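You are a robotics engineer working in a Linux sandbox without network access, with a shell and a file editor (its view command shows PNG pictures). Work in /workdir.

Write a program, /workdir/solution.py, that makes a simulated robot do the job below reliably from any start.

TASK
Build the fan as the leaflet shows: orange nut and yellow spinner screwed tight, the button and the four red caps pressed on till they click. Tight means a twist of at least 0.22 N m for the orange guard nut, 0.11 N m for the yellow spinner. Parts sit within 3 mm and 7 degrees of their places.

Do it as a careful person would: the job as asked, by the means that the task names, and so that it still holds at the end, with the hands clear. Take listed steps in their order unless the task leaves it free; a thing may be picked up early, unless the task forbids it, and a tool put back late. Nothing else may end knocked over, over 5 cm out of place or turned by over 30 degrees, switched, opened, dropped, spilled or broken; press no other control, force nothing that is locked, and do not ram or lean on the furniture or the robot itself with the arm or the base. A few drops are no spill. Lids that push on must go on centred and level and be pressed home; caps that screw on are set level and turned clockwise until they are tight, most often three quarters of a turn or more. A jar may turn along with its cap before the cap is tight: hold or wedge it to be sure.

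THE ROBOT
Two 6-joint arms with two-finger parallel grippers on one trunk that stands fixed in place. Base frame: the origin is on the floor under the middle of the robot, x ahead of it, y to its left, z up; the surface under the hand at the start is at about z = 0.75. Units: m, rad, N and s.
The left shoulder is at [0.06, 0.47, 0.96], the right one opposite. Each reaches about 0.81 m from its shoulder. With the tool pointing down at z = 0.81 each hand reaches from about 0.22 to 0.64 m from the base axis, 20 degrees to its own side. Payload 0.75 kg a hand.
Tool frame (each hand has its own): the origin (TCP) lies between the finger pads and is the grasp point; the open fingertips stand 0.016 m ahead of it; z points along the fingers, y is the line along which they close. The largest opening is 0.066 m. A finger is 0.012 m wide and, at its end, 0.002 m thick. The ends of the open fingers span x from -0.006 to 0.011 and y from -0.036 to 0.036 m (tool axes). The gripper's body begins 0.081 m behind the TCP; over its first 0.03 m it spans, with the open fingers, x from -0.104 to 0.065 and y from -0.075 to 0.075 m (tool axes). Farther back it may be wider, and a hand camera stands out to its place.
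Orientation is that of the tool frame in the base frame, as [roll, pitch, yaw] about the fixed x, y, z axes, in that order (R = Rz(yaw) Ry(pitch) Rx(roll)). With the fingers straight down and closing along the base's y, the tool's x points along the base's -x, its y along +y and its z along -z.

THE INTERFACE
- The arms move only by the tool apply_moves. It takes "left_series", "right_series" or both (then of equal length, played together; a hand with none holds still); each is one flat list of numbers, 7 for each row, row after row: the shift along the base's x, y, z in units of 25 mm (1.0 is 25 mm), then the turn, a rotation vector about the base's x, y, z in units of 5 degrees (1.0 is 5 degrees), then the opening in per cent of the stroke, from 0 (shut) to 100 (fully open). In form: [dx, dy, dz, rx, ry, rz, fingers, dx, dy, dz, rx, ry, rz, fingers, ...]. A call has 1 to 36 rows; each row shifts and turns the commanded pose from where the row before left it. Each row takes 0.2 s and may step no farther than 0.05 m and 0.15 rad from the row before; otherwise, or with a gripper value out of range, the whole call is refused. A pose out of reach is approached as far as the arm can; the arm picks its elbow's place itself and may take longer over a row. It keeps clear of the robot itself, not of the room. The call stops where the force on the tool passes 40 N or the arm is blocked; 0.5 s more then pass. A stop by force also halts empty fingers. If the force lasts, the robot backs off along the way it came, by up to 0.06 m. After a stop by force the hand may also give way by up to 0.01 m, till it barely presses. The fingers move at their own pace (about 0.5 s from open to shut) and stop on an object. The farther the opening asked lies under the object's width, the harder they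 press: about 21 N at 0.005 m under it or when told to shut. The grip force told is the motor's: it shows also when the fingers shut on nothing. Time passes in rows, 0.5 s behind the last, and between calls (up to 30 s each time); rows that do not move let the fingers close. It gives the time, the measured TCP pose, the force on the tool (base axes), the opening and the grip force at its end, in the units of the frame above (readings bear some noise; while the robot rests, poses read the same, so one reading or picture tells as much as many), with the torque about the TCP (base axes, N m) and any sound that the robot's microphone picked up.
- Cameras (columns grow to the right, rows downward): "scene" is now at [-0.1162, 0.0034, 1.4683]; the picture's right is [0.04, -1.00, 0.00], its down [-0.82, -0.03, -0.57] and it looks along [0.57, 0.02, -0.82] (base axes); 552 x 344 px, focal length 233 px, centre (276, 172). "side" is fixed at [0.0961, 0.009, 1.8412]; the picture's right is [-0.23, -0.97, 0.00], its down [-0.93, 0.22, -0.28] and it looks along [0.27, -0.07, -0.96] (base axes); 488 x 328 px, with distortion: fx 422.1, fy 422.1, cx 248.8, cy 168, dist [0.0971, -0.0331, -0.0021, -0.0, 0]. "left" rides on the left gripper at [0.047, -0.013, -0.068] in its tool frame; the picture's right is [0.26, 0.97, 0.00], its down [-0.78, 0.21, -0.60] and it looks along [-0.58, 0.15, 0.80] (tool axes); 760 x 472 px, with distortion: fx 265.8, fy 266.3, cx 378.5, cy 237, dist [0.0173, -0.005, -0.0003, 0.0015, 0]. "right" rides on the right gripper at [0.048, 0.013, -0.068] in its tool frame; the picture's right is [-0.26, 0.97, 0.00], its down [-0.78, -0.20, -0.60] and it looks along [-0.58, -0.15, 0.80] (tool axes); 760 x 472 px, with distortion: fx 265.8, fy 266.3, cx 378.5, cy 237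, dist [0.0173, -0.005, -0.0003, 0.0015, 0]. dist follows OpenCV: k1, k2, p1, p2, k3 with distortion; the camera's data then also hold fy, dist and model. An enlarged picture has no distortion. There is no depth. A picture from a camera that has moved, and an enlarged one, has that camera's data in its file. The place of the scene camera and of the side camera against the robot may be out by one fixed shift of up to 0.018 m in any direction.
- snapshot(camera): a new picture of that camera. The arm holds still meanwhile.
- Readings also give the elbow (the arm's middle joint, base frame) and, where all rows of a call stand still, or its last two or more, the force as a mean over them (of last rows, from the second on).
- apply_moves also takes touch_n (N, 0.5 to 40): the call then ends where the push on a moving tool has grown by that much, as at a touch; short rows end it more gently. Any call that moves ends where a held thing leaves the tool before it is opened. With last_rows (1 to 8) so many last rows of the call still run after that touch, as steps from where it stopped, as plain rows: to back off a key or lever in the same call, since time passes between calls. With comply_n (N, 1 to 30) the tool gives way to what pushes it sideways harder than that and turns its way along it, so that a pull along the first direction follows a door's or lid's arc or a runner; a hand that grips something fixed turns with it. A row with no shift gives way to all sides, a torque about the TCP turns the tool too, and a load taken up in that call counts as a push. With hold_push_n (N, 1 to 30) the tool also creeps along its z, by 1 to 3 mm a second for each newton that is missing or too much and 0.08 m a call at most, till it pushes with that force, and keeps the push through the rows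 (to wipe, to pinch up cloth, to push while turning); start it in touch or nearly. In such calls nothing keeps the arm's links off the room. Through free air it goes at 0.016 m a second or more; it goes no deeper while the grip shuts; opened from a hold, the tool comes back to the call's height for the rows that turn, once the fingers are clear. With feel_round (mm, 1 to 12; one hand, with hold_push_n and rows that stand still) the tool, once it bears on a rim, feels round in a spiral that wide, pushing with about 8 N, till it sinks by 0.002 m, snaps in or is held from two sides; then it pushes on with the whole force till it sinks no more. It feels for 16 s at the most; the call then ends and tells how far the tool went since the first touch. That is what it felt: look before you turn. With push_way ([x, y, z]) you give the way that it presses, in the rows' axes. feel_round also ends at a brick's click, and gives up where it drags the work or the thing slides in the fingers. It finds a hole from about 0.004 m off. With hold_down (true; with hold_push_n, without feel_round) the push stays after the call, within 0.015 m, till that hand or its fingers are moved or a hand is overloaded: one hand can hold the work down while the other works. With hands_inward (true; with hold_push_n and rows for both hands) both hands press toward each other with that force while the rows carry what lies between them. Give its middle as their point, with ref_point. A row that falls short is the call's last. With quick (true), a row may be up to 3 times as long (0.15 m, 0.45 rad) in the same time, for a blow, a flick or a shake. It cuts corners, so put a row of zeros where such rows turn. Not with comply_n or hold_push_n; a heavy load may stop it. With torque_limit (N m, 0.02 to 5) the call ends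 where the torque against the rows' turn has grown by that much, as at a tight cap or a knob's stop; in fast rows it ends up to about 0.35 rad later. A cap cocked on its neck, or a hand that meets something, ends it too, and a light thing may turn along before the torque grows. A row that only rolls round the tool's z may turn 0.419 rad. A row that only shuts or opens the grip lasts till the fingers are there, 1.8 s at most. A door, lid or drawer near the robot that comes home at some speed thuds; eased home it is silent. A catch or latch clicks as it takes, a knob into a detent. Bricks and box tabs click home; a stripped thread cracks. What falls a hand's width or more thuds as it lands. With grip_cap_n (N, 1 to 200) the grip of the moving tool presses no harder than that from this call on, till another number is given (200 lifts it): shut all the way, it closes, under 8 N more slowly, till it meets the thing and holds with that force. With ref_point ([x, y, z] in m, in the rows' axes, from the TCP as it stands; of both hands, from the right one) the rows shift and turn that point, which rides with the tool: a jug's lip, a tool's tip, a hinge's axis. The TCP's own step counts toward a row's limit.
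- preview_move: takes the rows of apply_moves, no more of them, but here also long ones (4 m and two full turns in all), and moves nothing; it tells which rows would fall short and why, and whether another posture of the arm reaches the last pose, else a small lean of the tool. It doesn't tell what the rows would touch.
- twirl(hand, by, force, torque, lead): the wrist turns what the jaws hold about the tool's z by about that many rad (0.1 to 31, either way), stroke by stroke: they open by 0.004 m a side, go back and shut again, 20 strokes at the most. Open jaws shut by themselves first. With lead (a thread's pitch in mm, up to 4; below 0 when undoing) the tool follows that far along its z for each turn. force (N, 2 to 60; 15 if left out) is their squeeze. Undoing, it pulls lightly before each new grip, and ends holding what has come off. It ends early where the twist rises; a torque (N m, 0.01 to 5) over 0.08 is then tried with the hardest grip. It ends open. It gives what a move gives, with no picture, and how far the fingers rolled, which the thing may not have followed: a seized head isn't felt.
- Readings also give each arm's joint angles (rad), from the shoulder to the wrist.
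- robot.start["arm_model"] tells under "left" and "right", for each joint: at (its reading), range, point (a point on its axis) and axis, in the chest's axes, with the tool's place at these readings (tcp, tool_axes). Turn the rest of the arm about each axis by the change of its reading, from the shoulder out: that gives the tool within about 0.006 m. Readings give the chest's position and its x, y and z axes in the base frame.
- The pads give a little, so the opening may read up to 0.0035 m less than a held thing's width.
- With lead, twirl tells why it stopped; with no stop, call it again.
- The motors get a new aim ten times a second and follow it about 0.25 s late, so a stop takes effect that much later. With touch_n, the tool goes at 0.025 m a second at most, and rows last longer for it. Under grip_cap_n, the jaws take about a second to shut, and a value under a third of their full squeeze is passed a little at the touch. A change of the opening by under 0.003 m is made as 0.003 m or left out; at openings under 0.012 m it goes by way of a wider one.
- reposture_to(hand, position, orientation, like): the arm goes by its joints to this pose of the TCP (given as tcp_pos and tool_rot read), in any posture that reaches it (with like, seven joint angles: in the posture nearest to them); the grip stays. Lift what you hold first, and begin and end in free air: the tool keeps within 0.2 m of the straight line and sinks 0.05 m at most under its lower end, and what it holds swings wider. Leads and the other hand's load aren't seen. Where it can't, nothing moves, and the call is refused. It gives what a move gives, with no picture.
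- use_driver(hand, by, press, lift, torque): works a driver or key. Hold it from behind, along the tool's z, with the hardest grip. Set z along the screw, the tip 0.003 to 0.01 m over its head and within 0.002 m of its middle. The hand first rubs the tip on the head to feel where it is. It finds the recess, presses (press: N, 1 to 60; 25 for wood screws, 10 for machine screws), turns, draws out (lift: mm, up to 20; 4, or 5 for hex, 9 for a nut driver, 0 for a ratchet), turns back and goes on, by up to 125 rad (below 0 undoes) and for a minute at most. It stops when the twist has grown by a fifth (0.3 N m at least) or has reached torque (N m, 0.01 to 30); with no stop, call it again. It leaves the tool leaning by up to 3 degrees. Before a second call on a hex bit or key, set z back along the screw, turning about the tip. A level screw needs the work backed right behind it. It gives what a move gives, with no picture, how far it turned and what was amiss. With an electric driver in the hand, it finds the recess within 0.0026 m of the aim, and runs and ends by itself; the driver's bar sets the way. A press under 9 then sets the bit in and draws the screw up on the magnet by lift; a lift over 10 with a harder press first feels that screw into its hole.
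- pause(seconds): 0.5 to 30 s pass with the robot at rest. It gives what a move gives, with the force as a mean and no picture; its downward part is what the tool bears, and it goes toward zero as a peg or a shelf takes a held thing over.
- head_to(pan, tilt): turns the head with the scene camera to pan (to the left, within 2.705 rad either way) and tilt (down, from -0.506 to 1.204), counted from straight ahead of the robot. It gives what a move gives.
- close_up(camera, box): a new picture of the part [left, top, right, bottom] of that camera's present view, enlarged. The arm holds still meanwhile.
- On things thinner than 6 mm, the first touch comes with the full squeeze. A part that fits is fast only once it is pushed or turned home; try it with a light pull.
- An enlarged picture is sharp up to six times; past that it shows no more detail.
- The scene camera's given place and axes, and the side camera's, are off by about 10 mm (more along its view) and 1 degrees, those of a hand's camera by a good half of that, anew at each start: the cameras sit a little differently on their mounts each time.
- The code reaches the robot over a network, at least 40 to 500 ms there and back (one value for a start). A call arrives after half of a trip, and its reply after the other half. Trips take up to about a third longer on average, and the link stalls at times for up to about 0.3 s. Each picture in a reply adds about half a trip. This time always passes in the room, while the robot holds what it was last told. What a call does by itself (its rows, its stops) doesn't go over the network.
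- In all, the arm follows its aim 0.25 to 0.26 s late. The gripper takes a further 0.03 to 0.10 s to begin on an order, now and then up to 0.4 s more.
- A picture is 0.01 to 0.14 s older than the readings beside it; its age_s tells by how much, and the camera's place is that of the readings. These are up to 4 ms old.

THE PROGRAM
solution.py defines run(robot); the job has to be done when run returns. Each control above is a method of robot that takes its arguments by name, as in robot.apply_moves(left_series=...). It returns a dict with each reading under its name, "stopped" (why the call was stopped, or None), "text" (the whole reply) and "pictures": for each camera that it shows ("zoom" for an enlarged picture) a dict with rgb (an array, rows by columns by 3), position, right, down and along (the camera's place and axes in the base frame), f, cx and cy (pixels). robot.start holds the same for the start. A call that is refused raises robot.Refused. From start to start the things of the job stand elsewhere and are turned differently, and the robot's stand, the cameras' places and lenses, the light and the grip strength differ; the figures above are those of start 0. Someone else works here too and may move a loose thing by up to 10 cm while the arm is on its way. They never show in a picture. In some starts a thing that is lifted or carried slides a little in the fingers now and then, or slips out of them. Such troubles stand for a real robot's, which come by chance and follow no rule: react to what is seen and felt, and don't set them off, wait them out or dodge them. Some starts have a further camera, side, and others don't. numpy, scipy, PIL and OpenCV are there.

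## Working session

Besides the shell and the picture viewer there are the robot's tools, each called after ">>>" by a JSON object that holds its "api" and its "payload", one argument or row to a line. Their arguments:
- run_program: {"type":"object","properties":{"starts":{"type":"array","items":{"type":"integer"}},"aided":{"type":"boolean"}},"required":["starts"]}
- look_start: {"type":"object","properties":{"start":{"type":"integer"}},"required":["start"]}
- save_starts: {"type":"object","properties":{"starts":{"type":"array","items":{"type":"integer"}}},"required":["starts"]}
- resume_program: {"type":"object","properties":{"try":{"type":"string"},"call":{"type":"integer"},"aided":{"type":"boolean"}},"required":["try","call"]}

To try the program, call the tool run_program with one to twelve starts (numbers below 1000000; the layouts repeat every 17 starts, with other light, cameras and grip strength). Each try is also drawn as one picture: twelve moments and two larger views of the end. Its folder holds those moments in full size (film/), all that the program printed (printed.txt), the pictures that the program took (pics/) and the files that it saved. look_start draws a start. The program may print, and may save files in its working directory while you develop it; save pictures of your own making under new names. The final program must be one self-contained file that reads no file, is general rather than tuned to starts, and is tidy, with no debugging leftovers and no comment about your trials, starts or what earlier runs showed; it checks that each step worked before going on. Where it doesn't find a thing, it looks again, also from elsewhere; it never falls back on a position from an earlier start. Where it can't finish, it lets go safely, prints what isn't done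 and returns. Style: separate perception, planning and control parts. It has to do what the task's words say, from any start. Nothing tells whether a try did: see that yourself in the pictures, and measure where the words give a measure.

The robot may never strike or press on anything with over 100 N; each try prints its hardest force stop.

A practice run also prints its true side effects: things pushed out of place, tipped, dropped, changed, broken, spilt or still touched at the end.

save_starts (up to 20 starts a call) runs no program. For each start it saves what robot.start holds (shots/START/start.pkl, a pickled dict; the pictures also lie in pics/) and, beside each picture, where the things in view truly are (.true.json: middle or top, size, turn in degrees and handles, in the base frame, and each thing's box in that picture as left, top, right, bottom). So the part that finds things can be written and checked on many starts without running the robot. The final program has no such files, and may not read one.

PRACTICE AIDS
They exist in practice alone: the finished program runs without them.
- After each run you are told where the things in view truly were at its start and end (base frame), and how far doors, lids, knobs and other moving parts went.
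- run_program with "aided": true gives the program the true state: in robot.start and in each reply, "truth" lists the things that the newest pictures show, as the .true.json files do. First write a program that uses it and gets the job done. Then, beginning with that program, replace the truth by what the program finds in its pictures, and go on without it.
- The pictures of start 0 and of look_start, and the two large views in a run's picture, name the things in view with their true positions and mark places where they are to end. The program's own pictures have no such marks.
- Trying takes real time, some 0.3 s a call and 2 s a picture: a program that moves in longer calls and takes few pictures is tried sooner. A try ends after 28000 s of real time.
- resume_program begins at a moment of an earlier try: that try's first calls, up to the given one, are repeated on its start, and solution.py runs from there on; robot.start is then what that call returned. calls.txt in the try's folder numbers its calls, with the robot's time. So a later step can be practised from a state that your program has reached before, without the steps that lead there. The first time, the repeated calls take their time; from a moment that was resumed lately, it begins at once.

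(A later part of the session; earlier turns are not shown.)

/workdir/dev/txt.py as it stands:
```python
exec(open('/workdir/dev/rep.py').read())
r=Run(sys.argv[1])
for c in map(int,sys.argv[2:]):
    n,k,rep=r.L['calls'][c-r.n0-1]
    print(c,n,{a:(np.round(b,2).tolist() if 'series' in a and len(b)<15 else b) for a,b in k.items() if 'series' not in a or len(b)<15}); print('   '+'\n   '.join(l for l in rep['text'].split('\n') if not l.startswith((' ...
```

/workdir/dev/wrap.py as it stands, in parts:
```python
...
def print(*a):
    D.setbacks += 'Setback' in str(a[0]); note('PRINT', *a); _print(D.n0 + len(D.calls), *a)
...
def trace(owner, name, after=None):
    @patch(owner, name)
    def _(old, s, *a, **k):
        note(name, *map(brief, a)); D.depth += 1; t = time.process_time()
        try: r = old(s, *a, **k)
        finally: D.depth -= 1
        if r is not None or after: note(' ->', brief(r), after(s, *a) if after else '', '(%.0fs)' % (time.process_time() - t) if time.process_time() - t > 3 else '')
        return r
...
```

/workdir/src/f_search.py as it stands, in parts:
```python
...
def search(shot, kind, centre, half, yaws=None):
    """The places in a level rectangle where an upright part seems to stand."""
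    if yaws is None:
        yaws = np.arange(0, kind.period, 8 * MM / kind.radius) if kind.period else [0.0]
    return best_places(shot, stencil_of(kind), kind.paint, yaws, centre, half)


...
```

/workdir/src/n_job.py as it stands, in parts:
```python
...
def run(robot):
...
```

```bash
cd /workdir; grep -n "held" runs/073_start83/trace.txt | head -5; cat src/i_holds.py
```

```text
171:  81    ->  held [ 8.2  0.1 16.6] [-15.5   0.6 -55.1] o 20.7 
178:  84      ->  held [ 8.1  0.1 16.8] [-15.3   0.5 -55.2] o 20.7 
187:  91        ->  held [ 8.2  0.1 16.7] [-15.2   0.6 -55.2] o 20.7 
191:  97     REPLY  2 (right hand): it sank and bears again, or is held from two sides;  None
197: 100        ->  held [10.8 -0.1 14.5] [-34.3   1.5 -45.9] o 20.7 

# ======================================================================================
# Planning: how to hold a part and where to take it
# ======================================================================================

FULL_OPENING = 66 * MM
LOOK_BACK = 55 * MM         # how far short of a part the hand stops to look at it
FIRST_LOOK = 34 * MM        # how high a part is held over the fan for the first look at its seat
HOVER = 12 * MM             # how high it is held over its seat for the last look
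STEEPEST = 38 * DEG         # how far the hand can lean just above the board
RELAY_COST = 3.0
LYING_COST = 12.0
YAWS = np.arange(24) * 15 * DEG
EYE = np.array([47, -13, -68]) * MM         # where the left hand's camera sits in the tool frame; the right mirrors it
EYE_EDGE = np.array([-0.97, 0.26, 0.08])    # the inward normal of the upper edge of its view


@dataclass
class Grip:
    """Where the pads take a part."""
    height: float
    width: float
    gap: float = 14 * MM    # how much wider the fingers open to pass it
    radius: float = 0.0     # how far from its axis

    @property
    def wide(self):
        return min(FULL_OPENING, self.width + self.gap)

    @property
    def loose(self):
        """The opening that just frees the part."""
        return self.width + 8 * MM


GRIPS = {FOOT: Grip(107 * MM, 27 * MM), REAR: Grip(36 * MM, 5 * MM, 23 * MM, 85.5 * MM),
         FRONT: Grip(51 * MM, 40 * MM), PROPELLER: Grip(24.5 * MM, 32.2 * MM), NUT: Grip(10 * MM, 47.7 * MM),
         SPINNER: Grip(12 * MM, 27 * MM), BUTTON: Grip(11 * MM, 22 * MM), CAP: Grip(12 * MM, 16 * MM)}


def hold_pose(kind, side, tilt, hand=1):
    """The tool's pose in a part's frame. A leaning hand holds nearer to its tips, which keeps them off the floor."""
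    grip, rotation = GRIPS[kind], facing(side, tilt)
    pad = PAD + 3 * MM * np.sin(2 * tilt) ** 2 * UP
    height = grip.height if abs(tilt) < 2 else kind.height - grip.height
    return pose(height * UP + hand * grip.radius * level(side + np.pi / 2) - rotation @ pad, rotation)


def likenesses(kind):
    """The turns about its axis that make no difference to a part's fit."""
    return turns_about_z(np.arange(4) * np.pi / 2 if kind in (REAR, FRONT) else YAWS)


@functools.cache
def holds_of(kind):
    """The tilts of the distinct ways to hold a part, and their poses by way and by likeness."""
    tilts = [0, 8, 15, 22, 28, 33, 38, 42] + [52, 58, 90, 142, 148] * (kind in SMALL)
    ways = list(itertools.product(YAWS[:6] if kind in (REAR, FRONT) else [0.0],
                                  np.unique(np.outer(tilts, [DEG, -DEG])), (1, -1) if kind is REAR else (1,)))
    return np.array([way[1] for way in ways]), np.array([likenesses(kind) @ hold_pose(kind, *way) for way in ways])


def tilt_cost(tilts):
    steepness = (np.minimum(np.abs(tilts), 50 * DEG) / (30 * DEG)) ** 2
    return 0.5 * (steepness + steepness ** 2) * np.where(tilts < 0, 1.3, 1)


def add_crowding(costs, obstacles, tools, opening, chain=None):
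    """Adds the crowding to the costs of tool poses, leaving out those that cannot be the least in their row."""
    sums = np.full(costs.shape, np.inf)
    for row in np.ndindex(costs.shape[:-1]):
        for k in np.argsort(costs[row]):
            if costs[row][k] >= sums[row].min():
                break
            sums[row][k] = costs[row][k] + obstacles.crowding(tools[row][k], opening, chain)
    return sums


def pick_costs(chain, kind, tools, obstacles=None):
    """What it costs to take or leave a part at each of an array of tool poses."""
    costs = chain.strain(tools) + 0.2 * chain.strain(backed(tools, LOOK_BACK)) + 5 * tools[..., 2, 1] ** 2
    costs[tools[..., 2, 2] > -np.cos(48 * DEG)] = np.inf
    return add_crowding(costs, obstacles, tools, GRIPS[kind].wide, chain) if obstacles else costs


def seat_costs(chain, step, tools, obstacles=None):
    """What it costs to bring a part home with each of an array of tool poses."""
    costs = chain.strain(lifted(tools, step.over + HOVER)) + 0.2 * chain.strain(tools)
    costs[tools[..., 2, 2] > -np.cos(48 * DEG)] = np.inf
    return add_crowding(costs, obstacles, tools, GRIPS[step.kind].loose, chain) if obstacles else costs


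@functools.cache
def seat_crowding(step):
    """The crowding of each of a part's holds at its seat, which is the same wherever the fan stands."""
    place = pose(WORK_PLACE)
    obstacles = Obstacles(World(place, None, []).before(step, place), walls=False)
    return np.array([[obstacles.crowding(tool, GRIPS[step.kind].loose) if tilt_of(tool) > 132 * DEG else np.inf
                      for tool in way] for way in place @ step.home @ holds_of(step.kind)[1]])


@functools.cache
def sight_costs(step, mirrored):
    """A cost for each way of holding a part in which the hand's camera sees it or its seat badly."""
    tilts, holds = holds_of(step.kind)
    if step.kind is not REAR:       # seen along its axis, the spinner shows neither its tilt nor its range
        return (step.kind is SPINNER) * np.clip(-tilts / (8 * DEG), 0, 2.5)
    tools, flip = lifted(step.home, step.over + FIRST_LOOK) @ holds, [1, -1 if mirrored else 1, 1]
    shown = [[np.mean((apply(inverse(tool), FOOT.cloud) * flip - EYE) @ EYE_EDGE > 0) for tool in way] for way in tools]
    return 20 * shortfall(np.mean(shown, 1), 0.35) ** 2


def seat_costs_by_way(chain, step, foot_place, obstacles=None):
    tilts, holds = holds_of(step.kind)
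    costs = seat_costs(chain, step, foot_place @ step.home @ holds, obstacles)
    costs = costs if obstacles else costs + seat_crowding(step)
    return costs.min(1) + tilt_cost(tilts) + sight_costs(step, chain.shoulder[1] < 0)


@dataclass
class Transfer:
    """A part to be taken by an arm with a hold; it goes to a spot on the board, or else to a step's seat."""
    cost: float
    side: str = None
    part: Part = None
    hold: np.ndarray = None
    spot: np.ndarray = None
    step: Step = None


NO_TRANSFER = Transfer(np.inf)


def cheapest(plans):
    return min([NO_TRANSFER, *plans], key=lambda plan: plan.cost)


def plan_fitting(chains, world, parts, step):
    """The best way to take one of these parts straight to its seat."""
    holds, obstacles, plans = holds_of(step.kind)[1], Obstacles(world), []
    for side, chain in chains.items():
        seats = seat_costs_by_way(chain, step, world.foot.place, obstacles)
        ways = np.flatnonzero(np.isfinite(seats))
        for part in parts if len(ways) else []:
            costs = pick_costs(chain, part.kind, part.place @ holds[ways], obstacles) + seats[ways, None]
            best = np.unravel_index(np.argmin(costs), costs.shape)
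            plans.append(Transfer(costs[best], side, part, holds[ways][best], step=step))
    return cheapest(plans)


def plan_seating(chain, world, step, held):
    """The turn about its axis with which a part in the hand is best brought home; None if there is none."""
    turns = likenesses(step.kind) if step.kind in (REAR, FRONT) else turns_about_z(np.arange(72) * 5 * DEG)
    tools = world.seat(step) @ turns @ inverse(held)
    for height in (0.0, step.rest):
        costs = seat_costs(chain, step, lifted(tools, height), Obstacles(world))
        if np.isfinite(costs.min()):
            return turns[np.argmin(costs)]
    return None


def plan_release(world, part, tool):
    """How wide the fingers can open around a part without coming near to anything else."""
    grip, obstacles = GRIPS[part.kind], Obstacles(world)
    openings = np.linspace(min(FULL_OPENING, grip.width + 26 * MM), grip.loose, 7)
    rooms = [min(obstacles.hand_room(tool, width), obstacles.floor_room(tool, width), 4 * MM) for width in openings]
    return openings[np.argmax(np.array(rooms) > max(rooms) - 0.5 * MM)]


def plan_push(chains, world, step):
    """How the shut fingertips are best set on the top of a part at its home."""
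    obstacles, plans = Obstacles(world.before(step, world.foot.place)), []
    tips = np.r_[PAD[:2], FINGER_SECTIONS[-1, 0]]
    for (side, chain), tilt in itertools.product(chains.items(), np.array([0, 10, 20, 30, 40]) * DEG):
        holds = np.array([pose(step.kind.height * UP - facing(yaw, tilt) @ tips, facing(yaw, tilt)) for yaw in YAWS])
        tools = world.seat(step) @ holds
        costs = add_crowding(chain.strain(lifted(tools, 15 * MM)) + tilt_cost(tilt), obstacles, tools, 0.0, chain)
        plans.append(Transfer(costs.min(), side, world.fitted[step], holds[np.argmin(costs)], step=step))
    return cheapest(plans)


def plan_viewpoint(chains, world, part, axis=None):
    """An arm and a pose from which its camera sees a part from close by, along an axis if one is given."""
    obstacles, sight, point = Obstacles(world), unit(-EYE * [1, 0, 1]), middle_of(part.kind, part.place)
    rotations = [facing(yaw, tilt * DEG) for yaw in YAWS for tilt in (-15, 0, 15, 30)]
    tools = np.array([pose(point - away * turn @ sight, turn) for turn in rotations for away in (0.08, 0.12, 0.16)])
    rays = tools[:, :3, :3] @ sight
    others = cKDTree(np.vstack([apply(other.place, other.kind.cloud) for other in world.parts if other is not part]))
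    gaps = others.query(point - rays[:, None] * np.linspace(0.01, 0.16, 31)[:, None], distance_upper_bound=AMPLE)[0]
    costs = 20 * np.linalg.norm(tools[:, :3, 3] - point, axis=1) + 2 * shortfall(gaps, 12 * MM).sum(1)
    costs += 4 * (1 + rays[:, 2]) if axis is None else 12 * shortfall(np.abs(rays @ axis), 0.65)
    options = [(cost, side, tool) for side, chain in chains.items()
               for cost, tool in zip(costs + chain.strain(tools), tools)]
    for cost, side, tool in sorted(options, key=lambda option: option[0]):
        if np.isfinite(cost) and obstacles.room(chains[side], tool, FULL_OPENING) > 15 * MM:
            return side, tool
    return None, None


def plan_lowering(chain, world, kind, spot, hold, held):
    """The tool's pose for setting down a part that lies in the hand otherwise than the planned hold has it."""
    planned, obstacles = spot @ hold, Obstacles(world)
    righting = rotvec(rot_between((planned @ held)[:3, 2], spot[:3, 2]))
    for share in (1.0, 0.5, 0.0):
        tool = nudged(planned, np.r_[0, 0, 0, share * righting])
        points = apply(tool @ held, kind.mesh.points)
        tool = shifted(tool, np.r_[(spot - tool @ held)[:2, 3], (world.floor(points) - points[:, 2]).max()])
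        if np.isfinite(chain.strain(tool) + obstacles.crowding(tool, GRIPS[kind].wide, chain)):
            break
    return tool


def resting_pose(kind, tilt):
    """How a part that is held with a tilt is set down: upright or on its side, or at a lean that it drops back from."""
    lying = abs(tilt) > 70 * DEG
    rotation = rot_y(np.sign(tilt) * max(lying * np.pi / 2, abs(tilt) - STEEPEST))
    middle, lowest = rotation[0, 2] * kind.height / 2, (kind.mesh.points @ rotation[2]).min()
    return pose([-middle * lying, 0, -lowest], rotation)


def free_spots(kind, board, taken):
    """Places on the board where a part can stand clear of these points, and what their nearness costs."""
    margin = [55 * MM, -61 * MM] if kind is FRONT else min(kind.radius, 40 * MM) + 15 * MM
    spots = apply(board, level_grid(np.zeros(3), BOARD_HALF - margin, 20 * MM).reshape(-1, 3))
    gaps = cKDTree(taken[:, :2]).query(spots[:, :2])[0] - kind.radius
    return spots[gaps > 15 * MM], 2 * shortfall(gaps[gaps > 15 * MM], 60 * MM) ** 2


class Prospect:
    """How a part could be taken on from one place or another once its turn has come, with the foot at a station."""

    def __init__(self, chains, world, part, station):
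        steps = world.steps_for(part.kind)
        self.chains, self.kind = chains, part.kind
        due = steps[0] is world.steps_left[0] and station is world.foot.place
        self.world = (world if due else world.before(steps[0], station)).without(part)
        self.obstacles = Obstacles(self.world)
        self.seats = {side: np.min([seat_costs_by_way(chain, step, station, self.obstacles) for step in steps], 0)
                      for side, chain in chains.items()}

    def cost(self, place, exact=True):
        """The cost of taking it to its seat if it stands, else of standing it up."""
        tilts, holds = holds_of(self.kind)
        best = np.inf
        for side, chain in self.chains.items():
            after = self.seats[side] if tilt_of(place) < 1 else np.where(np.abs(tilts) < 70 * DEG, LYING_COST, np.inf)
            ways = np.isfinite(after)
            picks = pick_costs(chain, self.kind, place @ holds[ways], self.obstacles if exact else None)
            best = (picks + after[ways, None]).min(initial=best)
        return best


def relay_options(chain, side, part, picks, spots, spot_costs):
    """Ways for an arm to set a part down, costed as if nothing else stood near the spot."""
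    tilts, holds = holds_of(part.kind)
    ways = np.flatnonzero(np.isfinite(picks.min(1)))
    if not len(ways):
        return
    chosen = holds[ways, np.argmin(picks[ways], 1)]
    resting = np.array([resting_pose(part.kind, tilts[way]) @ holds[way, 0] for way in ways])
    tools = turns_about_z(YAWS) @ resting[:, None]
    way_costs = picks.min(1) + tilt_cost(tilts) + LYING_COST * (np.abs(tilts) > 70 * DEG)
    for spot, spot_cost in zip(spots, spot_costs):
        costs = pick_costs(chain, part.kind, shifted(tools, spot)) + way_costs[ways, None]
        for way, turn in zip(*np.unravel_index(np.argsort(costs, None)[:24:4], costs.shape)):
            place = shifted(tools[way, turn], spot) @ inverse(chosen[way])
            yield Transfer(costs[way, turn] + spot_cost, side, part, chosen[way], place)


def plan_relay(chains, world, part, station, keep_clear=()):
    """The best way to set a part down so that it can be fitted when the foot is at a station."""
    kind, prospect, rest = part.kind, Prospect(chains, world, part, station), world.without(part)
    now, meanwhile = Obstacles(world), Obstacles(rest)
    spots, costs = free_spots(kind, world.board, np.vstack([rest.cloud(), prospect.world.cloud(), *keep_clear]))
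    costs += np.linalg.norm(spots - part.place[:3, 3], axis=1) + [prospect.cost(pose(spot), False) for spot in spots]
    options = [plan for side, chain in chains.items() for plan in relay_options(
        chain, side, part, pick_costs(chain, kind, part.place @ holds_of(kind)[1], now), spots, costs)]
    plans = []
    for plan in sorted(options, key=lambda plan: plan.cost):
        if len(plans) == 20 or plan.cost >= cheapest(plans).cost:
            break
        plan.cost += meanwhile.crowding(plan.spot @ plan.hold, GRIPS[kind].wide, chains[plan.side])
        if np.isfinite(plan.cost):
            rest_place = settled(kind, plan.spot)
            plan.cost += prospect.cost(rest_place) - min(prospect.cost(rest_place, False), LYING_COST)
            plans += [plan] * bool(np.isfinite(plan.cost))
    return cheapest(plans)


def plan_unloading(chain, world, taken):
    """A spot for a part that was taken for a transfer which cannot be done."""
    kind, obstacles = taken.part.kind, Obstacles(world)
    picks = np.where(np.abs(holds_of(kind)[1] - taken.hold).max((2, 3)) < 1e-6, 0, np.inf)
    spots, costs = free_spots(kind, world.board, world.cloud())
    costs += 3 * np.linalg.norm(spots - taken.part.place[:3, 3], axis=1)
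    options = sorted(relay_options(chain, taken.side, taken.part, picks, spots, costs), key=lambda plan: plan.cost)
    return next((plan for plan in options if np.isfinite(
        plan.cost + obstacles.crowding(plan.spot @ plan.hold, GRIPS[kind].wide, chain))), NO_TRANSFER)


def plan_fetching(chains, world, part, station, keep_clear=()):
    """A relay for a part, or else for one that stands in the way of the hand that would take it."""
    plan = plan_relay(chains, world, part, station, keep_clear)
    if plan.part:
        return plan
    plan = plan_relay(chains, World(world.board, world.foot, [part], world.fitted), part, station, keep_clear)
    if not plan.part:
        return plan
    tool = part.place @ plan.hold
    hand = apply(tool, HAND_CLOUD)
    for other in sorted(world.without(part).loose, key=lambda other: length((other.place - part.place)[:3, 3])):
        if Obstacles(World(world.board, other, []), walls=False).hand_room(tool, GRIPS[part.kind].wide) < 5 * MM:
            low = hand[hand[:, 2] < BOARD_TOP + other.kind.height]
            plan = plan_relay(chains, world, other, station, [low, *keep_clear])
            if plan.part:
                return plan
    return NO_TRANSFER
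```

```bash
cd /workdir; cat > dev/btn.py <<'EOF'
import sys,glob,re
import numpy as np
from scipy.spatial.transform import Rotation as R
kind=sys.argv[1]
def vec(s): return np.array([float(x) for x in s.strip('[]').split()])
rows=[]
for g in sys.argv[2:]:
  for d in sorted(glob.glob('/workdir/runs/'+g)):
    try: L=open(d+'/trace.txt').read().split('\n')
    except: continue
    i=0
    while i<len(L):
        if re.search(r'insert '+kind,L[i]):
            j=i+1; rec=[]
            while j<len(L) and not re.search(r'let_go|PRINT|insert |=== act',L[j]):
                rec.append(L[j]); j+=1
            held=[re.search(r'held (\[.*?\]) (\[.*?\])',x) for x in rec if re.search(r'->\s+held',x)]
            creep=[re.search(r'miss (\[.*?\])',x).group(1) for x in rec if 'creep left' in x]
            push=[(int(x.split()[0]),re.search(r'push (\d+).*moved (\[.*?\]).*',x)) for x in rec if re.search(r' push \d',x)]
            til=[re.findall(r'tilt (\d+)',x) for x in rec if re.search(r'\d '+kind+r' \[',x)]
            snd=[x for x in rec if 'snap' in x or 'click' in x]
            if push and held:
                call=push[0][0]
                txt=None
                import subprocess
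                o=subprocess.run(['python','/workdir/dev/txt.py',d.split('/')[-1],str(call)],capture_output=True,text=True).stdout
                side='right' if 'right_series' in o else 'left'
                q=eval(re.search(side+r'_joint angles: (\[.*\])',o).group(1)); p=eval(re.search(side+r'_tcp_pos: (\[.*\])',o).group(1))
                rr=R.from_euler('xyz',eval(re.search(side+r'_tool_rot: (\[.*\])',o).group(1))).as_matrix()
                out=np.array([np.cos(q[0]),np.sin(q[0]),0]) if side=='right' else None
                sh=np.array([0.06,0.47 if side=='left' else -0.47]); o2=np.array(p[:2])-sh; r=np.linalg.norm(o2); o2/=r
                mv=vec(push[0][1].group(2)); ms=vec(creep[-1])
                lean=np.degrees(np.arcsin(rr[:2,2]@o2))
                print(d.split('/')[-1],call,side[0],'r %.2f'%r,'lean %3.0f'%lean,'y.out %.2f'%abs(rr[:2,1]@o2),'held',held[0].group(1),'miss out %.1f side %.1f'%(ms[:2]@o2,np.cross(o2,ms[:2])),'moved out %.1f side %.1f z %.1f'%(mv[:2]@o2,np.cross(o2,mv[:2]),mv[2]),'n',len(push),'tilt',[t[-1] for t in til if t][-1:],'click'*bool(snd))
            i=j
        else: i+=1
EOF
python dev/btn.py button '07[23]_*' '069_*' '068_*' '065_*' '063_*' 2>&1 | grep -v Warn | grep -v "np.cross" | cut -c1-200 > tmp/btn.txt; sort -k5,5n tmp/btn.txt
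```

```text
065_start30 95 l r 0.45 lean  -0 y.out 0.94 held [ 1.9 -0.4 20.5] miss out 3.1 side -0.7 moved out 3.0 side -1.0 z -9.0 n 1 tilt ['0'] click
068_start47 103 l r 0.45 lean  -6 y.out 0.94 held [ 8.6  0.  21.9] miss out 2.5 side 0.1 moved out 2.8 side -0.7 z -9.2 n 1 tilt ['1'] click
069_start64 114 l r 0.45 lean  12 y.out 0.90 held [ 7.8 -0.1 22.4] miss out 0.3 side 0.1 moved out 0.5 side -0.1 z -11.6 n 1 tilt ['1'] click
072_start81 97 l r 0.45 lean   1 y.out 0.96 held [ 2.7 -0.4 18.9] miss out -0.1 side -0.4 moved out -0.0 side -1.0 z -10.8 n 1 tilt ['1'] click
065_start36 99 l r 0.48 lean  13 y.out 0.83 held [ 8.3  0.1 24.3] miss out 0.0 side 0.6 moved out 0.0 side 0.3 z -10.7 n 1 tilt ['1'] click
069_start70 102 l r 0.48 lean   8 y.out 0.95 held [ 8.7 -0.  21.5] miss out 2.1 side -1.5 moved out 2.0 side -1.9 z -8.7 n 1 tilt ['1'] click
073_start87 106 l r 0.48 lean  14 y.out 0.79 held [ 7.7 -0.1 24.1] miss out 0.7 side 0.4 moved out 0.6 side -0.1 z -10.8 n 1 tilt ['1'] click
063_start31 100 l r 0.49 lean  17 y.out 0.72 held [ 9.1  0.  24.4] miss out 0.6 side 0.8 moved out 0.1 side 0.0 z -10.1 n 1 tilt ['1'] click
068_start53 101 l r 0.49 lean  13 y.out 0.85 held [10.4  0.  22.3] miss out 2.5 side 0.9 moved out 2.1 side 0.9 z -10.2 n 1 tilt ['1'] click
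069_start65 96 l r 0.49 lean  16 y.out 0.75 held [ 9.8 -0.3 25.7] miss out 0.5 side -0.0 moved out 0.5 side -0.6 z -9.4 n 1 tilt ['1'] click
072_start82 94 l r 0.49 lean  15 y.out 0.76 held [ 7.4 -0.2 25.1] miss out 1.2 side 0.2 moved out 0.8 side -0.6 z -9.8 n 1 tilt ['1'] click
068_start48 103 l r 0.50 lean  -5 y.out 0.92 held [ 9.1  0.1 20.8] miss out 0.5 side 0.5 moved out 1.2 side -0.4 z -9.0 n 1 tilt ['1'] click
063_start29 93 l r 0.51 lean   7 y.out 0.91 held [ 3.7 -0.5 16.2] miss out 1.8 side -0.8 moved out 1.0 side -0.8 z -8.0 n 1 tilt ['1'] click
065_start46 100 l r 0.51 lean   1 y.out 0.94 held [ 2.5 -0.2 18. ] miss out -0.1 side 0.7 moved out 0.2 side 0.0 z -10.0 n 1 tilt ['0'] click
069_start63 98 l r 0.51 lean   2 y.out 0.96 held [ 2.7 -0.4 19.3] miss out 0.8 side -1.3 moved out 0.6 side -1.4 z -8.9 n 1 tilt ['0'] click
072_start80 100 l r 0.51 lean   1 y.out 0.94 held [ 2.3 -0.3 18.1] miss out 0.7 side -0.3 moved out -0.5 side -0.9 z -8.9 n 1 tilt ['0'] click
063_start27 96 l r 0.52 lean  -1 y.out 0.91 held [ 1.7 -0.4 16.2] miss out 0.8 side -0.4 moved out 0.2 side -0.5 z -8.1 n 1 tilt ['1'] click
069_start61 96 l r 0.52 lean  -1 y.out 0.97 held [ 3.1 -0.3 17.8] miss out 0.2 side 1.1 moved out -0.8 side 0.4 z -10.0 n 1 tilt ['0'] click
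072_start78 93 l r 0.52 lean   1 y.out 1.00 held [ 2.4 -0.3 19.7] miss out 0.4 side -0.1 moved out 0.8 side -0.4 z -7.6 n 1 tilt ['1'] click
065_start43 99 r r 0.53 lean  14 y.out 0.34 held [ 2.2 -0.1 14.1] miss out 0.8 side 1.1 moved out -0.4 side 2.2 z -6.4 n 3 tilt ['8'] 
069_start60 100 r r 0.53 lean  10 y.out 0.69 held [ 2.5  0.5 14.9] miss out 1.1 side 0.7 moved out -3.5 side -0.4 z -7.1 n 3 tilt ['5'] 
063_start26 94 r r 0.54 lean  -2 y.out 0.87 held [ 2.5  0.3 20. ] miss out 2.5 side 2.2 moved out 2.6 side 2.3 z -9.2 n 1 tilt ['0'] click
072_start77 94 r r 0.54 lean   2 y.out 0.92 held [ 2.8 -0.3 17. ] miss out 2.2 side -0.6 moved out 1.9 side -0.4 z -7.7 n 1 tilt ['0'] click
073_start94 95 r r 0.54 lean  -1 y.out 0.96 held [ 3.7  0.2 19.7] miss out 2.3 side -1.1 moved out 1.2 side -1.2 z -8.0 n 1 tilt ['1'] click
063_start28 200 r r 0.55 lean  -2 y.out 0.98 held [ 0.9  0.6 20.3] miss out 1.3 side -0.0 moved out 0.6 side 0.9 z -6.8 n 1 tilt ['0'] click
065_start40 95 r r 0.55 lean  -0 y.out 0.86 held [ 2.4  0.3 19.4] miss out 0.5 side -0.4 moved out -0.2 side 0.5 z -10.0 n 1 tilt ['1'] click
068_start57 97 r r 0.55 lean   1 y.out 0.93 held [ 1.8  0.3 18.5] miss out -0.1 side 0.3 moved out -0.5 side 1.1 z -9.8 n 1 tilt ['0'] click
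072_start71 96 l r 0.55 lean  -0 y.out 0.96 held [ 1.6 -0.2 19. ] miss out 0.2 side 1.1 moved out 0.3 side 0.4 z -9.6 n 1 tilt ['3'] click
072_start74 97 r r 0.55 lean   1 y.out 0.95 held [ 1.8  0.1 18.2] miss out 0.3 side -1.1 moved out 0.4 side -0.8 z -8.5 n 1 tilt ['1'] click
073_start86 188 l r 0.55 lean  -4 y.out 0.86 held [ 1.7 -0.2 19.7] miss out 0.7 side 0.5 moved out 0.5 side -0.4 z -8.8 n 1 tilt ['1'] click
073_start91 99 r r 0.55 lean   3 y.out 0.90 held [ 3.2  0.5 18.6] miss out 0.5 side 0.3 moved out -0.2 side 0.7 z -11.3 n 1 tilt ['1'] click
063_start24 261 r r 0.56 lean  -1 y.out 0.97 held [ 1.9  0.1 22.5] miss out 0.4 side -0.1 moved out 1.0 side 0.2 z -7.4 n 1 tilt ['3'] click
063_start33 99 l r 0.56 lean  15 y.out 0.17 held [ 6.3 -0.  22.1] miss out 0.1 side 0.8 moved out 0.1 side 0.7 z -8.7 n 1 tilt ['1'] click
065_start37 94 l r 0.56 lean  -1 y.out 0.96 held [ 2.4 -0.5 18.8] miss out 0.1 side -0.2 moved out -0.4 side -1.3 z -7.5 n 1 tilt ['1'] click
065_start41 266 r r 0.56 lean  -1 y.out 0.98 held [ 2.3  0.4 19.9] miss out 0.2 side -0.7 moved out 1.0 side -1.2 z -10.1 n 1 tilt ['1'] click
068_start50 99 l r 0.56 lean  15 y.out 0.15 held [ 6.7 -0.2 20.4] miss out 1.2 side 0.1 moved out 1.5 side -0.1 z -9.2 n 1 tilt ['1'] click
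068_start54 94 l r 0.56 lean  -4 y.out 0.92 held [ 1.  -0.3 16.4] miss out 0.3 side 0.0 moved out -0.2 side -0.1 z -9.0 n 1 tilt ['2'] click
069_start67 97 l r 0.56 lean  15 y.out 0.22 held [ 6.1 -0.1 22.2] miss out 1.5 side 0.3 moved out 0.9 side 0.8 z -8.4 n 1 tilt ['1'] click
072_start75 250 r r 0.56 lean   1 y.out 1.00 held [-0.   0.2 17.7] miss out 1.0 side 0.3 moved out 1.3 side 0.5 z -9.4 n 1 tilt ['0'] click
072_start79 191 r r 0.56 lean   0 y.out 1.00 held [ 1.1  0.4 19.8] miss out 0.3 side -0.2 moved out 0.2 side -0.4 z -9.6 n 1 tilt ['1'] click
073_start88 94 l r 0.56 lean  -1 y.out 0.95 held [ 2.4 -0.4 19. ] miss out 0.0 side -0.8 moved out 0.5 side -0.9 z -10.0 n 1 tilt ['0'] click
063_start34 100 r r 0.57 lean   3 y.out 0.85 held [ 2.6  0.1 21.1] miss out -0.7 side -1.0 moved out -0.3 side -0.1 z -10.7 n 1 tilt ['1'] click
068_start51 97 r r 0.57 lean   4 y.out 0.93 held [ 0.5  0.3 21. ] miss out 0.6 side -0.4 moved out 1.0 side -0.3 z -8.7 n 1 tilt ['1'] click
068_start55 234 l r 0.57 lean   2 y.out 0.99 held [ 1.8 -0.2 20.9] miss out 1.5 side 1.2 moved out 1.7 side 1.3 z -8.6 n 1 tilt ['1'] click
069_start68 98 r r 0.57 lean   5 y.out 0.69 held [ 1.   0.2 19.1] miss out 2.7 side 0.4 moved out 2.3 side 0.9 z -8.8 n 1 tilt ['2'] click
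073_start84 103 l r 0.57 lean  16 y.out 0.12 held [ 7.3 -0.1 21.8] miss out 0.5 side -0.9 moved out 1.0 side -0.3 z -10.9 n 1 tilt ['1'] click
073_start85 101 r r 0.57 lean   3 y.out 0.80 held [ 1.7  0.2 19.8] miss out 1.5 side 2.9 moved out 1.2 side 1.3 z -10.0 n 1 tilt ['1'] click
065_start45 205 r r 0.58 lean   7 y.out 0.96 held [ 1.   0.2 19.7] miss out 1.6 side -0.5 moved out 1.9 side 0.1 z -8.0 n 1 tilt ['1'] click
069_start62 212 r r 0.58 lean   7 y.out 0.93 held [ 0.  -0.4 21.8] miss out 0.7 side 0.8 moved out 1.6 side 2.3 z -9.2 n 1 tilt ['1'] click
068_start52 219 l r 0.60 lean   9 y.out 0.95 held [ 0.9 -0.  20.8] miss out 0.2 side -1.1 moved out 0.6 side -1.0 z -7.5 n 1 tilt ['0'] click
063_start35 215 l r 0.61 lean   9 y.out 0.91 held [ 6.7 -0.1 22.5] miss out 1.5 side -0.1 moved out 0.4 side 0.3 z -6.8 n 1 tilt ['2'] click
069_start69 223 l r 0.61 lean   9 y.out 0.93 held [ 0.6 -0.5 20.9] miss out 1.4 side 0.6 moved out 1.6 side 0.8 z -8.2 n 1 tilt ['1'] click
073_start89 244 r r 0.61 lean  20 y.out 0.38 held [ 1.2 -0.4 19.7] miss out 1.3 side -0.9 moved out 1.3 side 0.3 z -8.1 n 1 tilt ['1'] click
063_start32 100 r r 0.62 lean  15 y.out 0.10 held [ 7.3  0.2 22.6] miss out 0.7 side -0.6 moved out 1.7 side -0.3 z -10.4 n 2 tilt ['5'] click
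065_start38 232 r r 0.62 lean  19 y.out 0.24 held [ 0.6  0.7 18.3] miss out -0.3 side 0.9 moved out 0.9 side -0.5 z -9.6 n 1 tilt ['1'] click
068_start49 95 r r 0.62 lean  14 y.out 0.11 held [ 6.8  0.3 21.6] miss out 1.6 side 1.4 moved out 1.6 side 1.2 z -9.2 n 1 tilt ['0'] click
069_start66 93 r r 0.62 lean  14 y.out 0.09 held [ 6.9  0.3 22.1] miss out 0.3 side 0.1 moved out 0.3 side 0.4 z -11.2 n 1 tilt ['1'] click
072_start72 247 r r 0.62 lean  22 y.out 0.29 held [ 1.   0.2 18.8] miss out 0.7 side 1.1 moved out 1.0 side 1.0 z -6.4 n 1 tilt ['0'] click
073_start83 97 r r 0.63 lean  14 y.out 0.02 held [ 8.2  0.1 16.7] miss out 0.6 side 0.6 moved out 2.8 side 0.9 z -8.2 n 3 tilt ['22'] 
073_start93 360 l r 0.63 lean  19 y.out 0.33 held [ 7.9 -0.3 21.3] miss out 1.3 side 0.2 moved out 0.5 side 0.1 z -7.5 n 1 tilt ['0'] click
063_start25 93 r r 0.64 lean  20 y.out 0.12 held [ 8.9  0.3 22.7] miss out 3.6 side 0.2 moved out 2.7 side 0.3 z -8.9 n 1 tilt ['1'] click
065_start42 99 r r 0.64 lean  21 y.out 0.11 held [ 8.5  0.  22.1] miss out 1.8 side 1.1 moved out 1.5 side 0.8 z -7.9 n 1 tilt ['0'] click
069_start59 93 r r 0.64 lean  21 y.out 0.10 held [ 6.4 -0.  21.7] miss out 1.0 side 0.2 moved out 1.0 side 0.2 z -11.1 n 1 tilt ['1'] click
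072_start76 96 r r 0.64 lean  21 y.out 0.11 held [ 7.1  0.  21.9] miss out 0.7 side -0.7 moved out 2.5 side -1.0 z -7.6 n 3 tilt ['13'] 
073_start93 92 r r 0.64 lean  22 y.out 0.09 held [ 9.3  0.2 22.3] miss out 0.8 side -0.5 moved out 3.3 side -1.1 z -8.4 n 3 tilt ['21'] 
065_start39 106 r r 0.65 lean  23 y.out 0.16 held [ 7.7  0.1 20.4] miss out 1.2 side 0.8 moved out 2.1 side 0.5 z -7.6 n 3 tilt ['12'] click
068_start56 131 r r 0.65 lean  24 y.out 0.17 held [ 7.5  0.  20.8] miss out 0.9 side -0.3 moved out 1.1 side -0.3 z -8.7 n 2 tilt ['6'] click
072_start73 102 r r 0.65 lean  24 y.out 0.09 held [ 8.1  0.1 21.3] miss out 0.7 side -0.1 moved out 2.0 side 0.2 z -8.1 n 3 tilt ['12'] click
073_start90 101 r r 0.65 lean  25 y.out 0.17 held [ 8.5  0.2 20.8] miss out 0.0 side 1.8 moved out -2.3 side 1.6 z -9.0 n 1 tilt ['1'] click
073_start92 192 r r 0.65 lean  23 y.out 0.33 held [10.1  0.1 21.1] miss out 0.7 side -0.2 moved out 0.4 side -0.5 z -7.7 n 3 tilt ['10'] click
068_start58 191 r r 0.66 lean  26 y.out 0.41 held [ 8.3  0.4 20.9] miss out 3.0 side -0.1 moved out 1.6 side -0.2 z -5.6 n 1 tilt ['1'] click
 held [ 2.2 -0.1 18. ] miss out -0.1 side 1.1 moved out -0.5 side 1.1 z -10.5 n 1 tilt ['1'] click
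```

```bash
cd /workdir; cat src/j_station.py src/d_kin.py
```

```text
# ======================================================================================
# Planning: where to build the fan
# ======================================================================================

EDGE_MARGIN = 68 * MM       # how far inside the board's edge the shaft has to stay
SCREW_LOOK = 25 * MM        # how high over its grip the hand looks at a part that it is going to screw on
HANDLE_COSTS = {FOOT: 0, NUT: 10, SPINNER: 30}      # drawing the fan by a part that is screwed on may loosen that


def screwing_pose(chain, step, foot_place, wrist=0.0):
    """The tool right over a part on the shaft, its fingertips clear of what the part comes down on."""
    point = apply(foot_place, step.home[:3, 3] + (6 * MM + FINGER_SECTIONS[-1, 0]) * UP)
    return pose(point, facing(heading(point - chain.shoulder) - wrist)) @ pose([-1 * MM, 0, 0])


def screwing_cost(chain, step, foot_place):
    """What it costs an arm to screw a part on. It wants reach to spare, since the fan shifts a little in the work."""
    tool = screwing_pose(chain, step, foot_place)
    return float(chain.strain(tool) + 15 * shortfall(chain.spare(tool), 45 * MM) ** 2)


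def least_screwing_cost(chains, step, foot_place):
    return min(screwing_cost(chain, step, foot_place) for chain in chains.values()) if step.twist else 0.0


def brink_cost(world, station):
    """A cost for a station near the board's edge, over which the fan may creep or tip while it is worked on."""
    return 45 * float(shortfall(-world.beyond_board(station[:3, 3]), 100 * MM)) ** 3


def waypoints(start, end, count):
    return [nudged(start, difference(end, start) * share) for share in np.linspace(0, 1, count)]


def stands_at(world, station):
    motion = difference(station, world.foot.place)
    return length(motion[:3]) < 12 * MM and length(motion[3:]) < 6 * DEG


def lane_to(world, station):
    """Points that the foot's sole sweeps on its way to a station."""
    sole = FOOT.cloud[FOOT.cloud[:, 2] < 6 * MM][::8]
    return np.vstack([apply(place, sole) for place in waypoints(world.foot.place, station, 6)])


def in_the_way(world, station):
    if stands_at(world, station):
        return []
    lane = cKDTree(lane_to(world, station)[:, :2])
    return [part for part in world.loose if lane.query(part.place[:2, 3])[0] < part.kind.radius + 15 * MM]


def station_cost(chains, world, station, picks):
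    """An estimate of what it costs to do the steps that are left with the foot at a station."""
    steps = world.steps_left
    cost = brink_cost(world, station) + sum(least_screwing_cost(chains, step, station) for step in steps)
    blocking, unused = in_the_way(world, station) if np.isfinite(cost) else [], list(world.loose)
    for step in steps:
        if not np.isfinite(cost):
            break
        seats, options = {side: seat_costs_by_way(chain, step, station) for side, chain in chains.items()}, {}
        for part in (part for part in unused if part.kind is step.kind):
            fetcher = min(chains, key=lambda side: length(part.place[:3, 3] - chains[side].shoulder))
            relays = [seats[side].min() + RELAY_COST * (1 + 2 * (side != fetcher) + (part.kind not in SMALL))
                      for side in chains]
            overhung = length((part.place - station)[:2, 3]) < 0.14 + part.kind.radius / 2 and step not in STEPS[:2]
            direct = [(picks[side, part] + seats[side]).min() for side in chains]
            options[part] = min(relays if overhung or part in blocking else relays + direct)
        if options:
            part = min(options, key=options.get)
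            cost += options[part]
            unused.remove(part)
    motion = difference(station, world.foot.place)
    return cost + RELAY_COST * (not stands_at(world, station)) + 6 * length(motion[:3]) + 2 * length(motion[3:])


def is_trapped(chains, world, part):
    """Whether no hand can get at a loose part."""
    tools, obstacles = part.place @ holds_of(part.kind)[1], Obstacles(world)
    return all(np.isinf(pick_costs(chain, part.kind, tools, obstacles)).all() for chain in chains.values())


def likely_stations(chains, world):
    """Places for the foot that promise well, with the estimates of their costs; its present place comes first."""
    here, reach = world.foot.place, BOARD_HALF - EDGE_MARGIN
    fanless = world.with_foot_at(lifted(here, -1.0))
    obstacles = Obstacles(fanless)
    picks = {(side, part): pick_costs(chain, part.kind, part.place @ holds_of(part.kind)[1], obstacles).min(1)
             for side, chain in chains.items() for part in world.loose}
    trapped = [part for part in world.loose if is_trapped(chains, world, part) > is_trapped(chains, fanless, part)]
    grid = np.stack(np.meshgrid(np.linspace(-1, 1, 13), np.linspace(-1, 1, 45), [0]), -1).reshape(-1, 3)
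    points = [point for point in apply(world.board, grid * np.r_[reach, 0]) if length(point - here[:3, 3]) < 0.3]
    turns = np.arange(-2, 3) * 18 * DEG if handle_of(world).kind is FOOT else [0.0]
    stations = [pose(point, rot_z(heading(here[:3, 0]) + turn)) for point in points for turn in turns]
    likely = [(station_cost(chains, world, here, picks), here)]
    options = [(station_cost(chains, world, station, picks), station) for station in stations]
    for cost, station in sorted(options, key=lambda option: option[0]):
        if len(likely) == 9 or not np.isfinite(cost):
            break
        if (all(length(difference(station, other) * [1, 1, 1, 0, 0, 0.05]) > 35 * MM for _, other in likely[1:])
                and not any(part in in_the_way(world, station) or is_trapped(chains, world.with_foot_at(station), part)
                            for part in trapped)):
            likely.append((cost, station))
    return likely


def handle_of(world):
    """The part by which the fan can be drawn along, if there is one."""
    last = world.fan[-1]
    return world.foot if last.kind in (FOOT, BUTTON, REAR) else last if last.kind in (NUT, SPINNER) else None


def plan_drag(chains, world, station):
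    """How to draw the fan to a station, or else as far towards it as one hold allows."""
    handle = handle_of(world)
    kind, (tilts, holds) = handle.kind, holds_of(handle.kind)
    obstacles, here = Obstacles(world), world.foot.place
    tools = handle.place @ holds
    starts = {side: pick_costs(chain, kind, tools[:, :, None], obstacles)[..., 0] + tilt_cost(tilts)[:, None]
              for side, chain in chains.items()}
    for share in (1.0, 0.7, 0.5, 0.3):
        motion, plans = nudged(here, difference(station, here) * share) @ inverse(here), []
        for side, chain in chains.items():
            costs = starts[side] + chain.strain(lifted(motion @ tools, 25 * MM)) + chain.strain(lifted(tools, 25 * MM))
            costs[np.abs(chain.solve(motion @ tools) - chain.solve(tools)).max(-1) > 2] = np.inf
            best = np.unravel_index(np.argmin(costs), costs.shape)
            plans.append(Transfer(costs[best] + HANDLE_COSTS[kind], side, handle, holds[best], motion @ handle.place))
        if cheapest(plans).part:
            return cheapest(plans)
    return NO_TRANSFER


def plan_clearing(chains, world, station):
    """A relay for a part that is in the foot's way or hard to fit from where it is; none when nothing is left."""
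    blocking, lane = in_the_way(world, station), [lane_to(world, station)]
    for part in sorted(world.loose, key=lambda part: part.kind.radius):
        cost = np.inf if part in blocking else Prospect(chains, world, part, station).cost(part.place)
        if cost > RELAY_COST:
            plan = (plan_relay if np.isfinite(cost) else plan_fetching)(chains, world, part, station, lane)
            if plan.cost + 1 < cost:
                return plan
    return NO_TRANSFER


def plan_next(chains, world, station):
    """The next transfer of the job. Parts are laid out before the rear guard goes on and before the fan is moved."""
    step, there = world.steps_left[0], stands_at(world, station)
    station = world.foot.place if there else station
    parts = [part for part in world.loose if part.kind is step.kind]
    fitting = plan_fitting(chains, world, parts, step)
    if step.kind is BUTTON and fitting.cost < 2.5:
        return fitting
    if step.kind is REAR or not there:
        plan = plan_clearing(chains, world, station)
        if plan.part:
            return plan
    if not there:
        return NO_TRANSFER if in_the_way(world, station) else plan_drag(chains, world, station)
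    if fitting.cost < 2 * RELAY_COST:
        return fitting
    relay = cheapest(plan_fetching(chains, world, part, station) for part in parts)
    return relay if relay.cost + RELAY_COST < fitting.cost else fitting


def rehearse(chains, world, station, limit):
    """Plans the rest of the job on a copy of the world. Gives its cost, in which steps left undone weigh heavily."""
    world, cost = world.copy(), brink_cost(world, station)
    while world.steps_left and cost < limit:
        plan = plan_next(chains, world, station)
        if not plan.part:
            break
        if plan.step:
            plan.part.place = world.seat(plan.step)
            world.fit(plan.part, plan.step)
            cost += least_screwing_cost(chains, plan.step, world.foot.place)
        elif plan.part in world.fan:
            world.move_fan(plan.spot @ inverse(plan.part.place))
        else:
            plan.part.place = settled(plan.part.kind, plan.spot)
        cost += plan.cost if plan.step else RELAY_COST + plan.cost / 2
    return cost + 100 * len(world.steps_left)


def plan_station(chains, world):
    """Where the foot should stand for the rest of the job, which may be where it is."""
    best, least = world.foot.place, np.inf
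    for estimate, station in likely_stations(chains, world) if handle_of(world) else []:
        if estimate < least:
            cost = rehearse(chains, world, station, min(least, 100))
            if cost < least:
                best, least = station, cost
    return best
# ======================================================================================
# Kinematics
# ======================================================================================

DOWN = np.diag([-1.0, 1.0, -1.0])
DECK_EDGE = np.array([0.151, 0.813])        # x and z of the front edge of the deck on which the arms stand
# Balls around the hand that the robot keeps off its deck: x, y and z in the tool frame, and the radius.
HAND_BALLS = np.array([(0, 35, 16, 40), (0, -35, 16, 40), (0, 70, -70, 38), (0, -70, -70, 38), (60, 0, -70, 36),
                       (-80, 0, -100, 57), (0, 0, -170, 66)]) * MM


def facing(yaw, tilt=0.0):
    """A tool rotation: fingers down and leaning by tilt towards the heading yaw, closing across it."""
    return rot_z(yaw) @ rot_y(-tilt) @ DOWN


def deck_room(tools):
    """How far the hand keeps from the deck at a tool pose, or at each of an array of them."""
    centres = tools[..., ::2, :3] @ HAND_BALLS[:, :3].T + tools[..., ::2, 3:]
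    return (np.linalg.norm(np.maximum(centres - DECK_EDGE[:, None], 0), axis=-2) - HAND_BALLS[:, 3]).min(-1)


class Chain:
    """One arm: waist, shoulder, elbow and a three-axis wrist. With all joints at zero it points up."""
    MOVING = [0, 1, 3, 4, 5, 6]

    def __init__(self, start, side):
        model = start["arm_model"][side]
        chest = pose(start["chest position"], np.array(start["chest axes"]).T)
        _, self.shoulder, elbow, _, wrist, _ = apply(chest, np.array(model["point"])[self.MOVING])
        self.errors = np.zeros(6)       # true less read joint angles
        self.failed = []                # tool poses that the arm has failed to get to or to work in
        self.limits = np.array(model["range"])[self.MOVING]
        self.upper, self.fore = length(elbow - self.shoulder), length(wrist - elbow)
        self.hand = length(apply(chest, model["tcp"]) - wrist)
        out = level(heading(wrist - self.shoulder))
        self.crank = np.arctan2((elbow - self.shoulder) @ out, elbow[2] - self.shoulder[2]) - model["at"][1]
        self.first_tool = chest @ pose(model["tcp"], Rotation.from_matrix(np.array(model["tool_axes"]).T).as_matrix())
        axes = np.array(model["axis"])[self.MOVING] @ chest[:3, :3].T
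        self.signs = np.sign(np.sum(axes * self.jacobian(self.solve(self.first_tool))[3:].T, 1))

    def joints(self, q):
        """The places of the elbow and the wrist, for joint angles or for an array of sets of them."""
        waist = rot_z(q[..., 0])
        elbow = self.shoulder + self.upper * (waist @ rot_y(q[..., 1] + self.crank))[..., 2]
        return elbow, elbow + self.fore * (waist @ rot_y(q[..., 1] + q[..., 2]))[..., 2]

    def forward(self, q):
        forearm = rot_z(q[..., 0]) @ rot_y(q[..., 1] + q[..., 2])
        rotation = forearm @ rot_z(q[..., 3]) @ rot_y(q[..., 4]) @ rot_z(q[..., 5])
        return pose(self.joints(q)[1] + self.hand * rotation[..., 2], rotation)

    def jacobian(self, q, point=np.zeros(3)):
        """How each joint shifts a point that rides with the tool, and turns the tool."""
        elbow, wrist = self.joints(q)
        tool, forearm = self.forward(q), rot_z(q[0]) @ rot_y(q[1] + q[2]) @ rot_z(q[3])
        across = level(q[0] + np.pi / 2)
        axes = np.array([UP, across, across, forearm[:, 2], forearm[:, 1], tool[:3, 2]])
        levers = apply(tool, point) - np.array([self.shoulder, self.shoulder, elbow, wrist, wrist, wrist])
        return np.vstack([np.cross(axes, levers).T, axes.T])

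    def lever(self, q):
        """How far out from the shoulder the arm's weight hangs."""
        return (np.mean(self.joints(q), 0) - self.shoulder) @ level(q[0])

    def sag(self, q):
        """How far each joint's aim lies from it under the arm's weight."""
        return np.array([0, -58 * self.lever(q), -11, 0, 0, 0]) * 1e-3

    def slack(self, q):
        """How far friction lets each joint trail its aim."""
        return np.array([4.5, 3 + 30 * abs(self.lever(q)), 6, 3.5, 3, 5]) * 1e-3

    def to_wrist(self, tools):
        return tools[..., :3, 3] - self.hand * tools[..., :3, 2] - self.shoulder

    def spare(self, tools):
        """How much farther the arm could stretch than a tool pose, or each of an array of them, asks."""
        return self.upper + self.fore - np.linalg.norm(self.to_wrist(tools), axis=-1)

    def solve(self, tools):
        """The joint angles for tool poses, elbow up; a pose out of reach gives the stretched arm."""
        x, y, z = np.moveaxis(self.to_wrist(tools), -1, 0)
        waist = np.arctan2(y, x)
        bend = np.arccos(np.clip((x * x + y * y + z * z - self.upper ** 2 - self.fore ** 2)
                                 / (2 * self.upper * self.fore), -1, 1))
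        lean = (np.arctan2(np.hypot(x, y), z)
                - np.arctan2(self.fore * np.sin(bend), self.upper + self.fore * np.cos(bend)))
        cw, sw, cp, sp = np.cos(waist), np.sin(waist), np.cos(lean + bend), np.sin(lean + bend)
        forearm = np.stack([cw * cp, sw * cp, -sp, -sw, cw, 0 * cw, cw * sp, sw * sp, cp], -1)
        w = forearm.reshape(*waist.shape, 3, 3) @ tools[..., :3, :3]
        return np.stack([waist, lean - self.crank, bend + self.crank, np.arctan2(w[..., 1, 2], w[..., 0, 2]),
                         np.arccos(np.clip(w[..., 2, 2], -1, 1)), np.arctan2(w[..., 2, 1], -w[..., 2, 0])], -1)

    def strain(self, tools):
        """A cost for tool poses that grows towards the arm's limits and is infinite beyond them."""
        q, spare, room = self.solve(tools) - self.errors, self.spare(tools), np.array(deck_room(tools))
        near = (room > 0) & (room < 60 * MM) & (spare > 0)
        room[near] = deck_room(self.forward(q[near]))       # the robot goes by its readings
        play = np.minimum(q - self.limits[:, 0], self.limits[:, 1] - q).min(-1)
        within = (play > 0.05) & (spare > 8 * MM) & (room > 12 * MM) & (q[..., 4] > 0.3) & (np.abs(q[..., 3]) < 2.4)
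        cost = (1.5 * shortfall(spare, 40 * MM) ** 2 + 2 * shortfall(play, 0.25) ** 2 + shortfall(room, 30 * MM)
                + 4 * shortfall(q[..., 4], 0.8) ** 2 + 0.35 * q[..., 3] ** 2 + 0.03 * q[..., 5] ** 2)
        for failed in self.failed:
            cost = cost + 10 * shortfall(np.linalg.norm((tools - failed) * [0.1, 0.1, 0.1, 1], axis=(-2, -1)), 70 * MM)
        return np.where(within, cost, np.inf)

    def confined(self, q):
        """Joint angles, kept within the joints' ranges."""
        return np.clip(q - self.errors, self.limits[:, 0] + 0.04, self.limits[:, 1] - 0.04) + self.errors

    def drawn_in(self, tool, spare=12 * MM):
        """A tool pose, brought towards the shoulder as far as the reach asks."""
        while self.spare(tool) < spare and length(self.to_wrist(tool)[:2]) > 0.1:
            tool = shifted(tool, -3 * MM * level(heading(self.to_wrist(tool))))
        return tool
```

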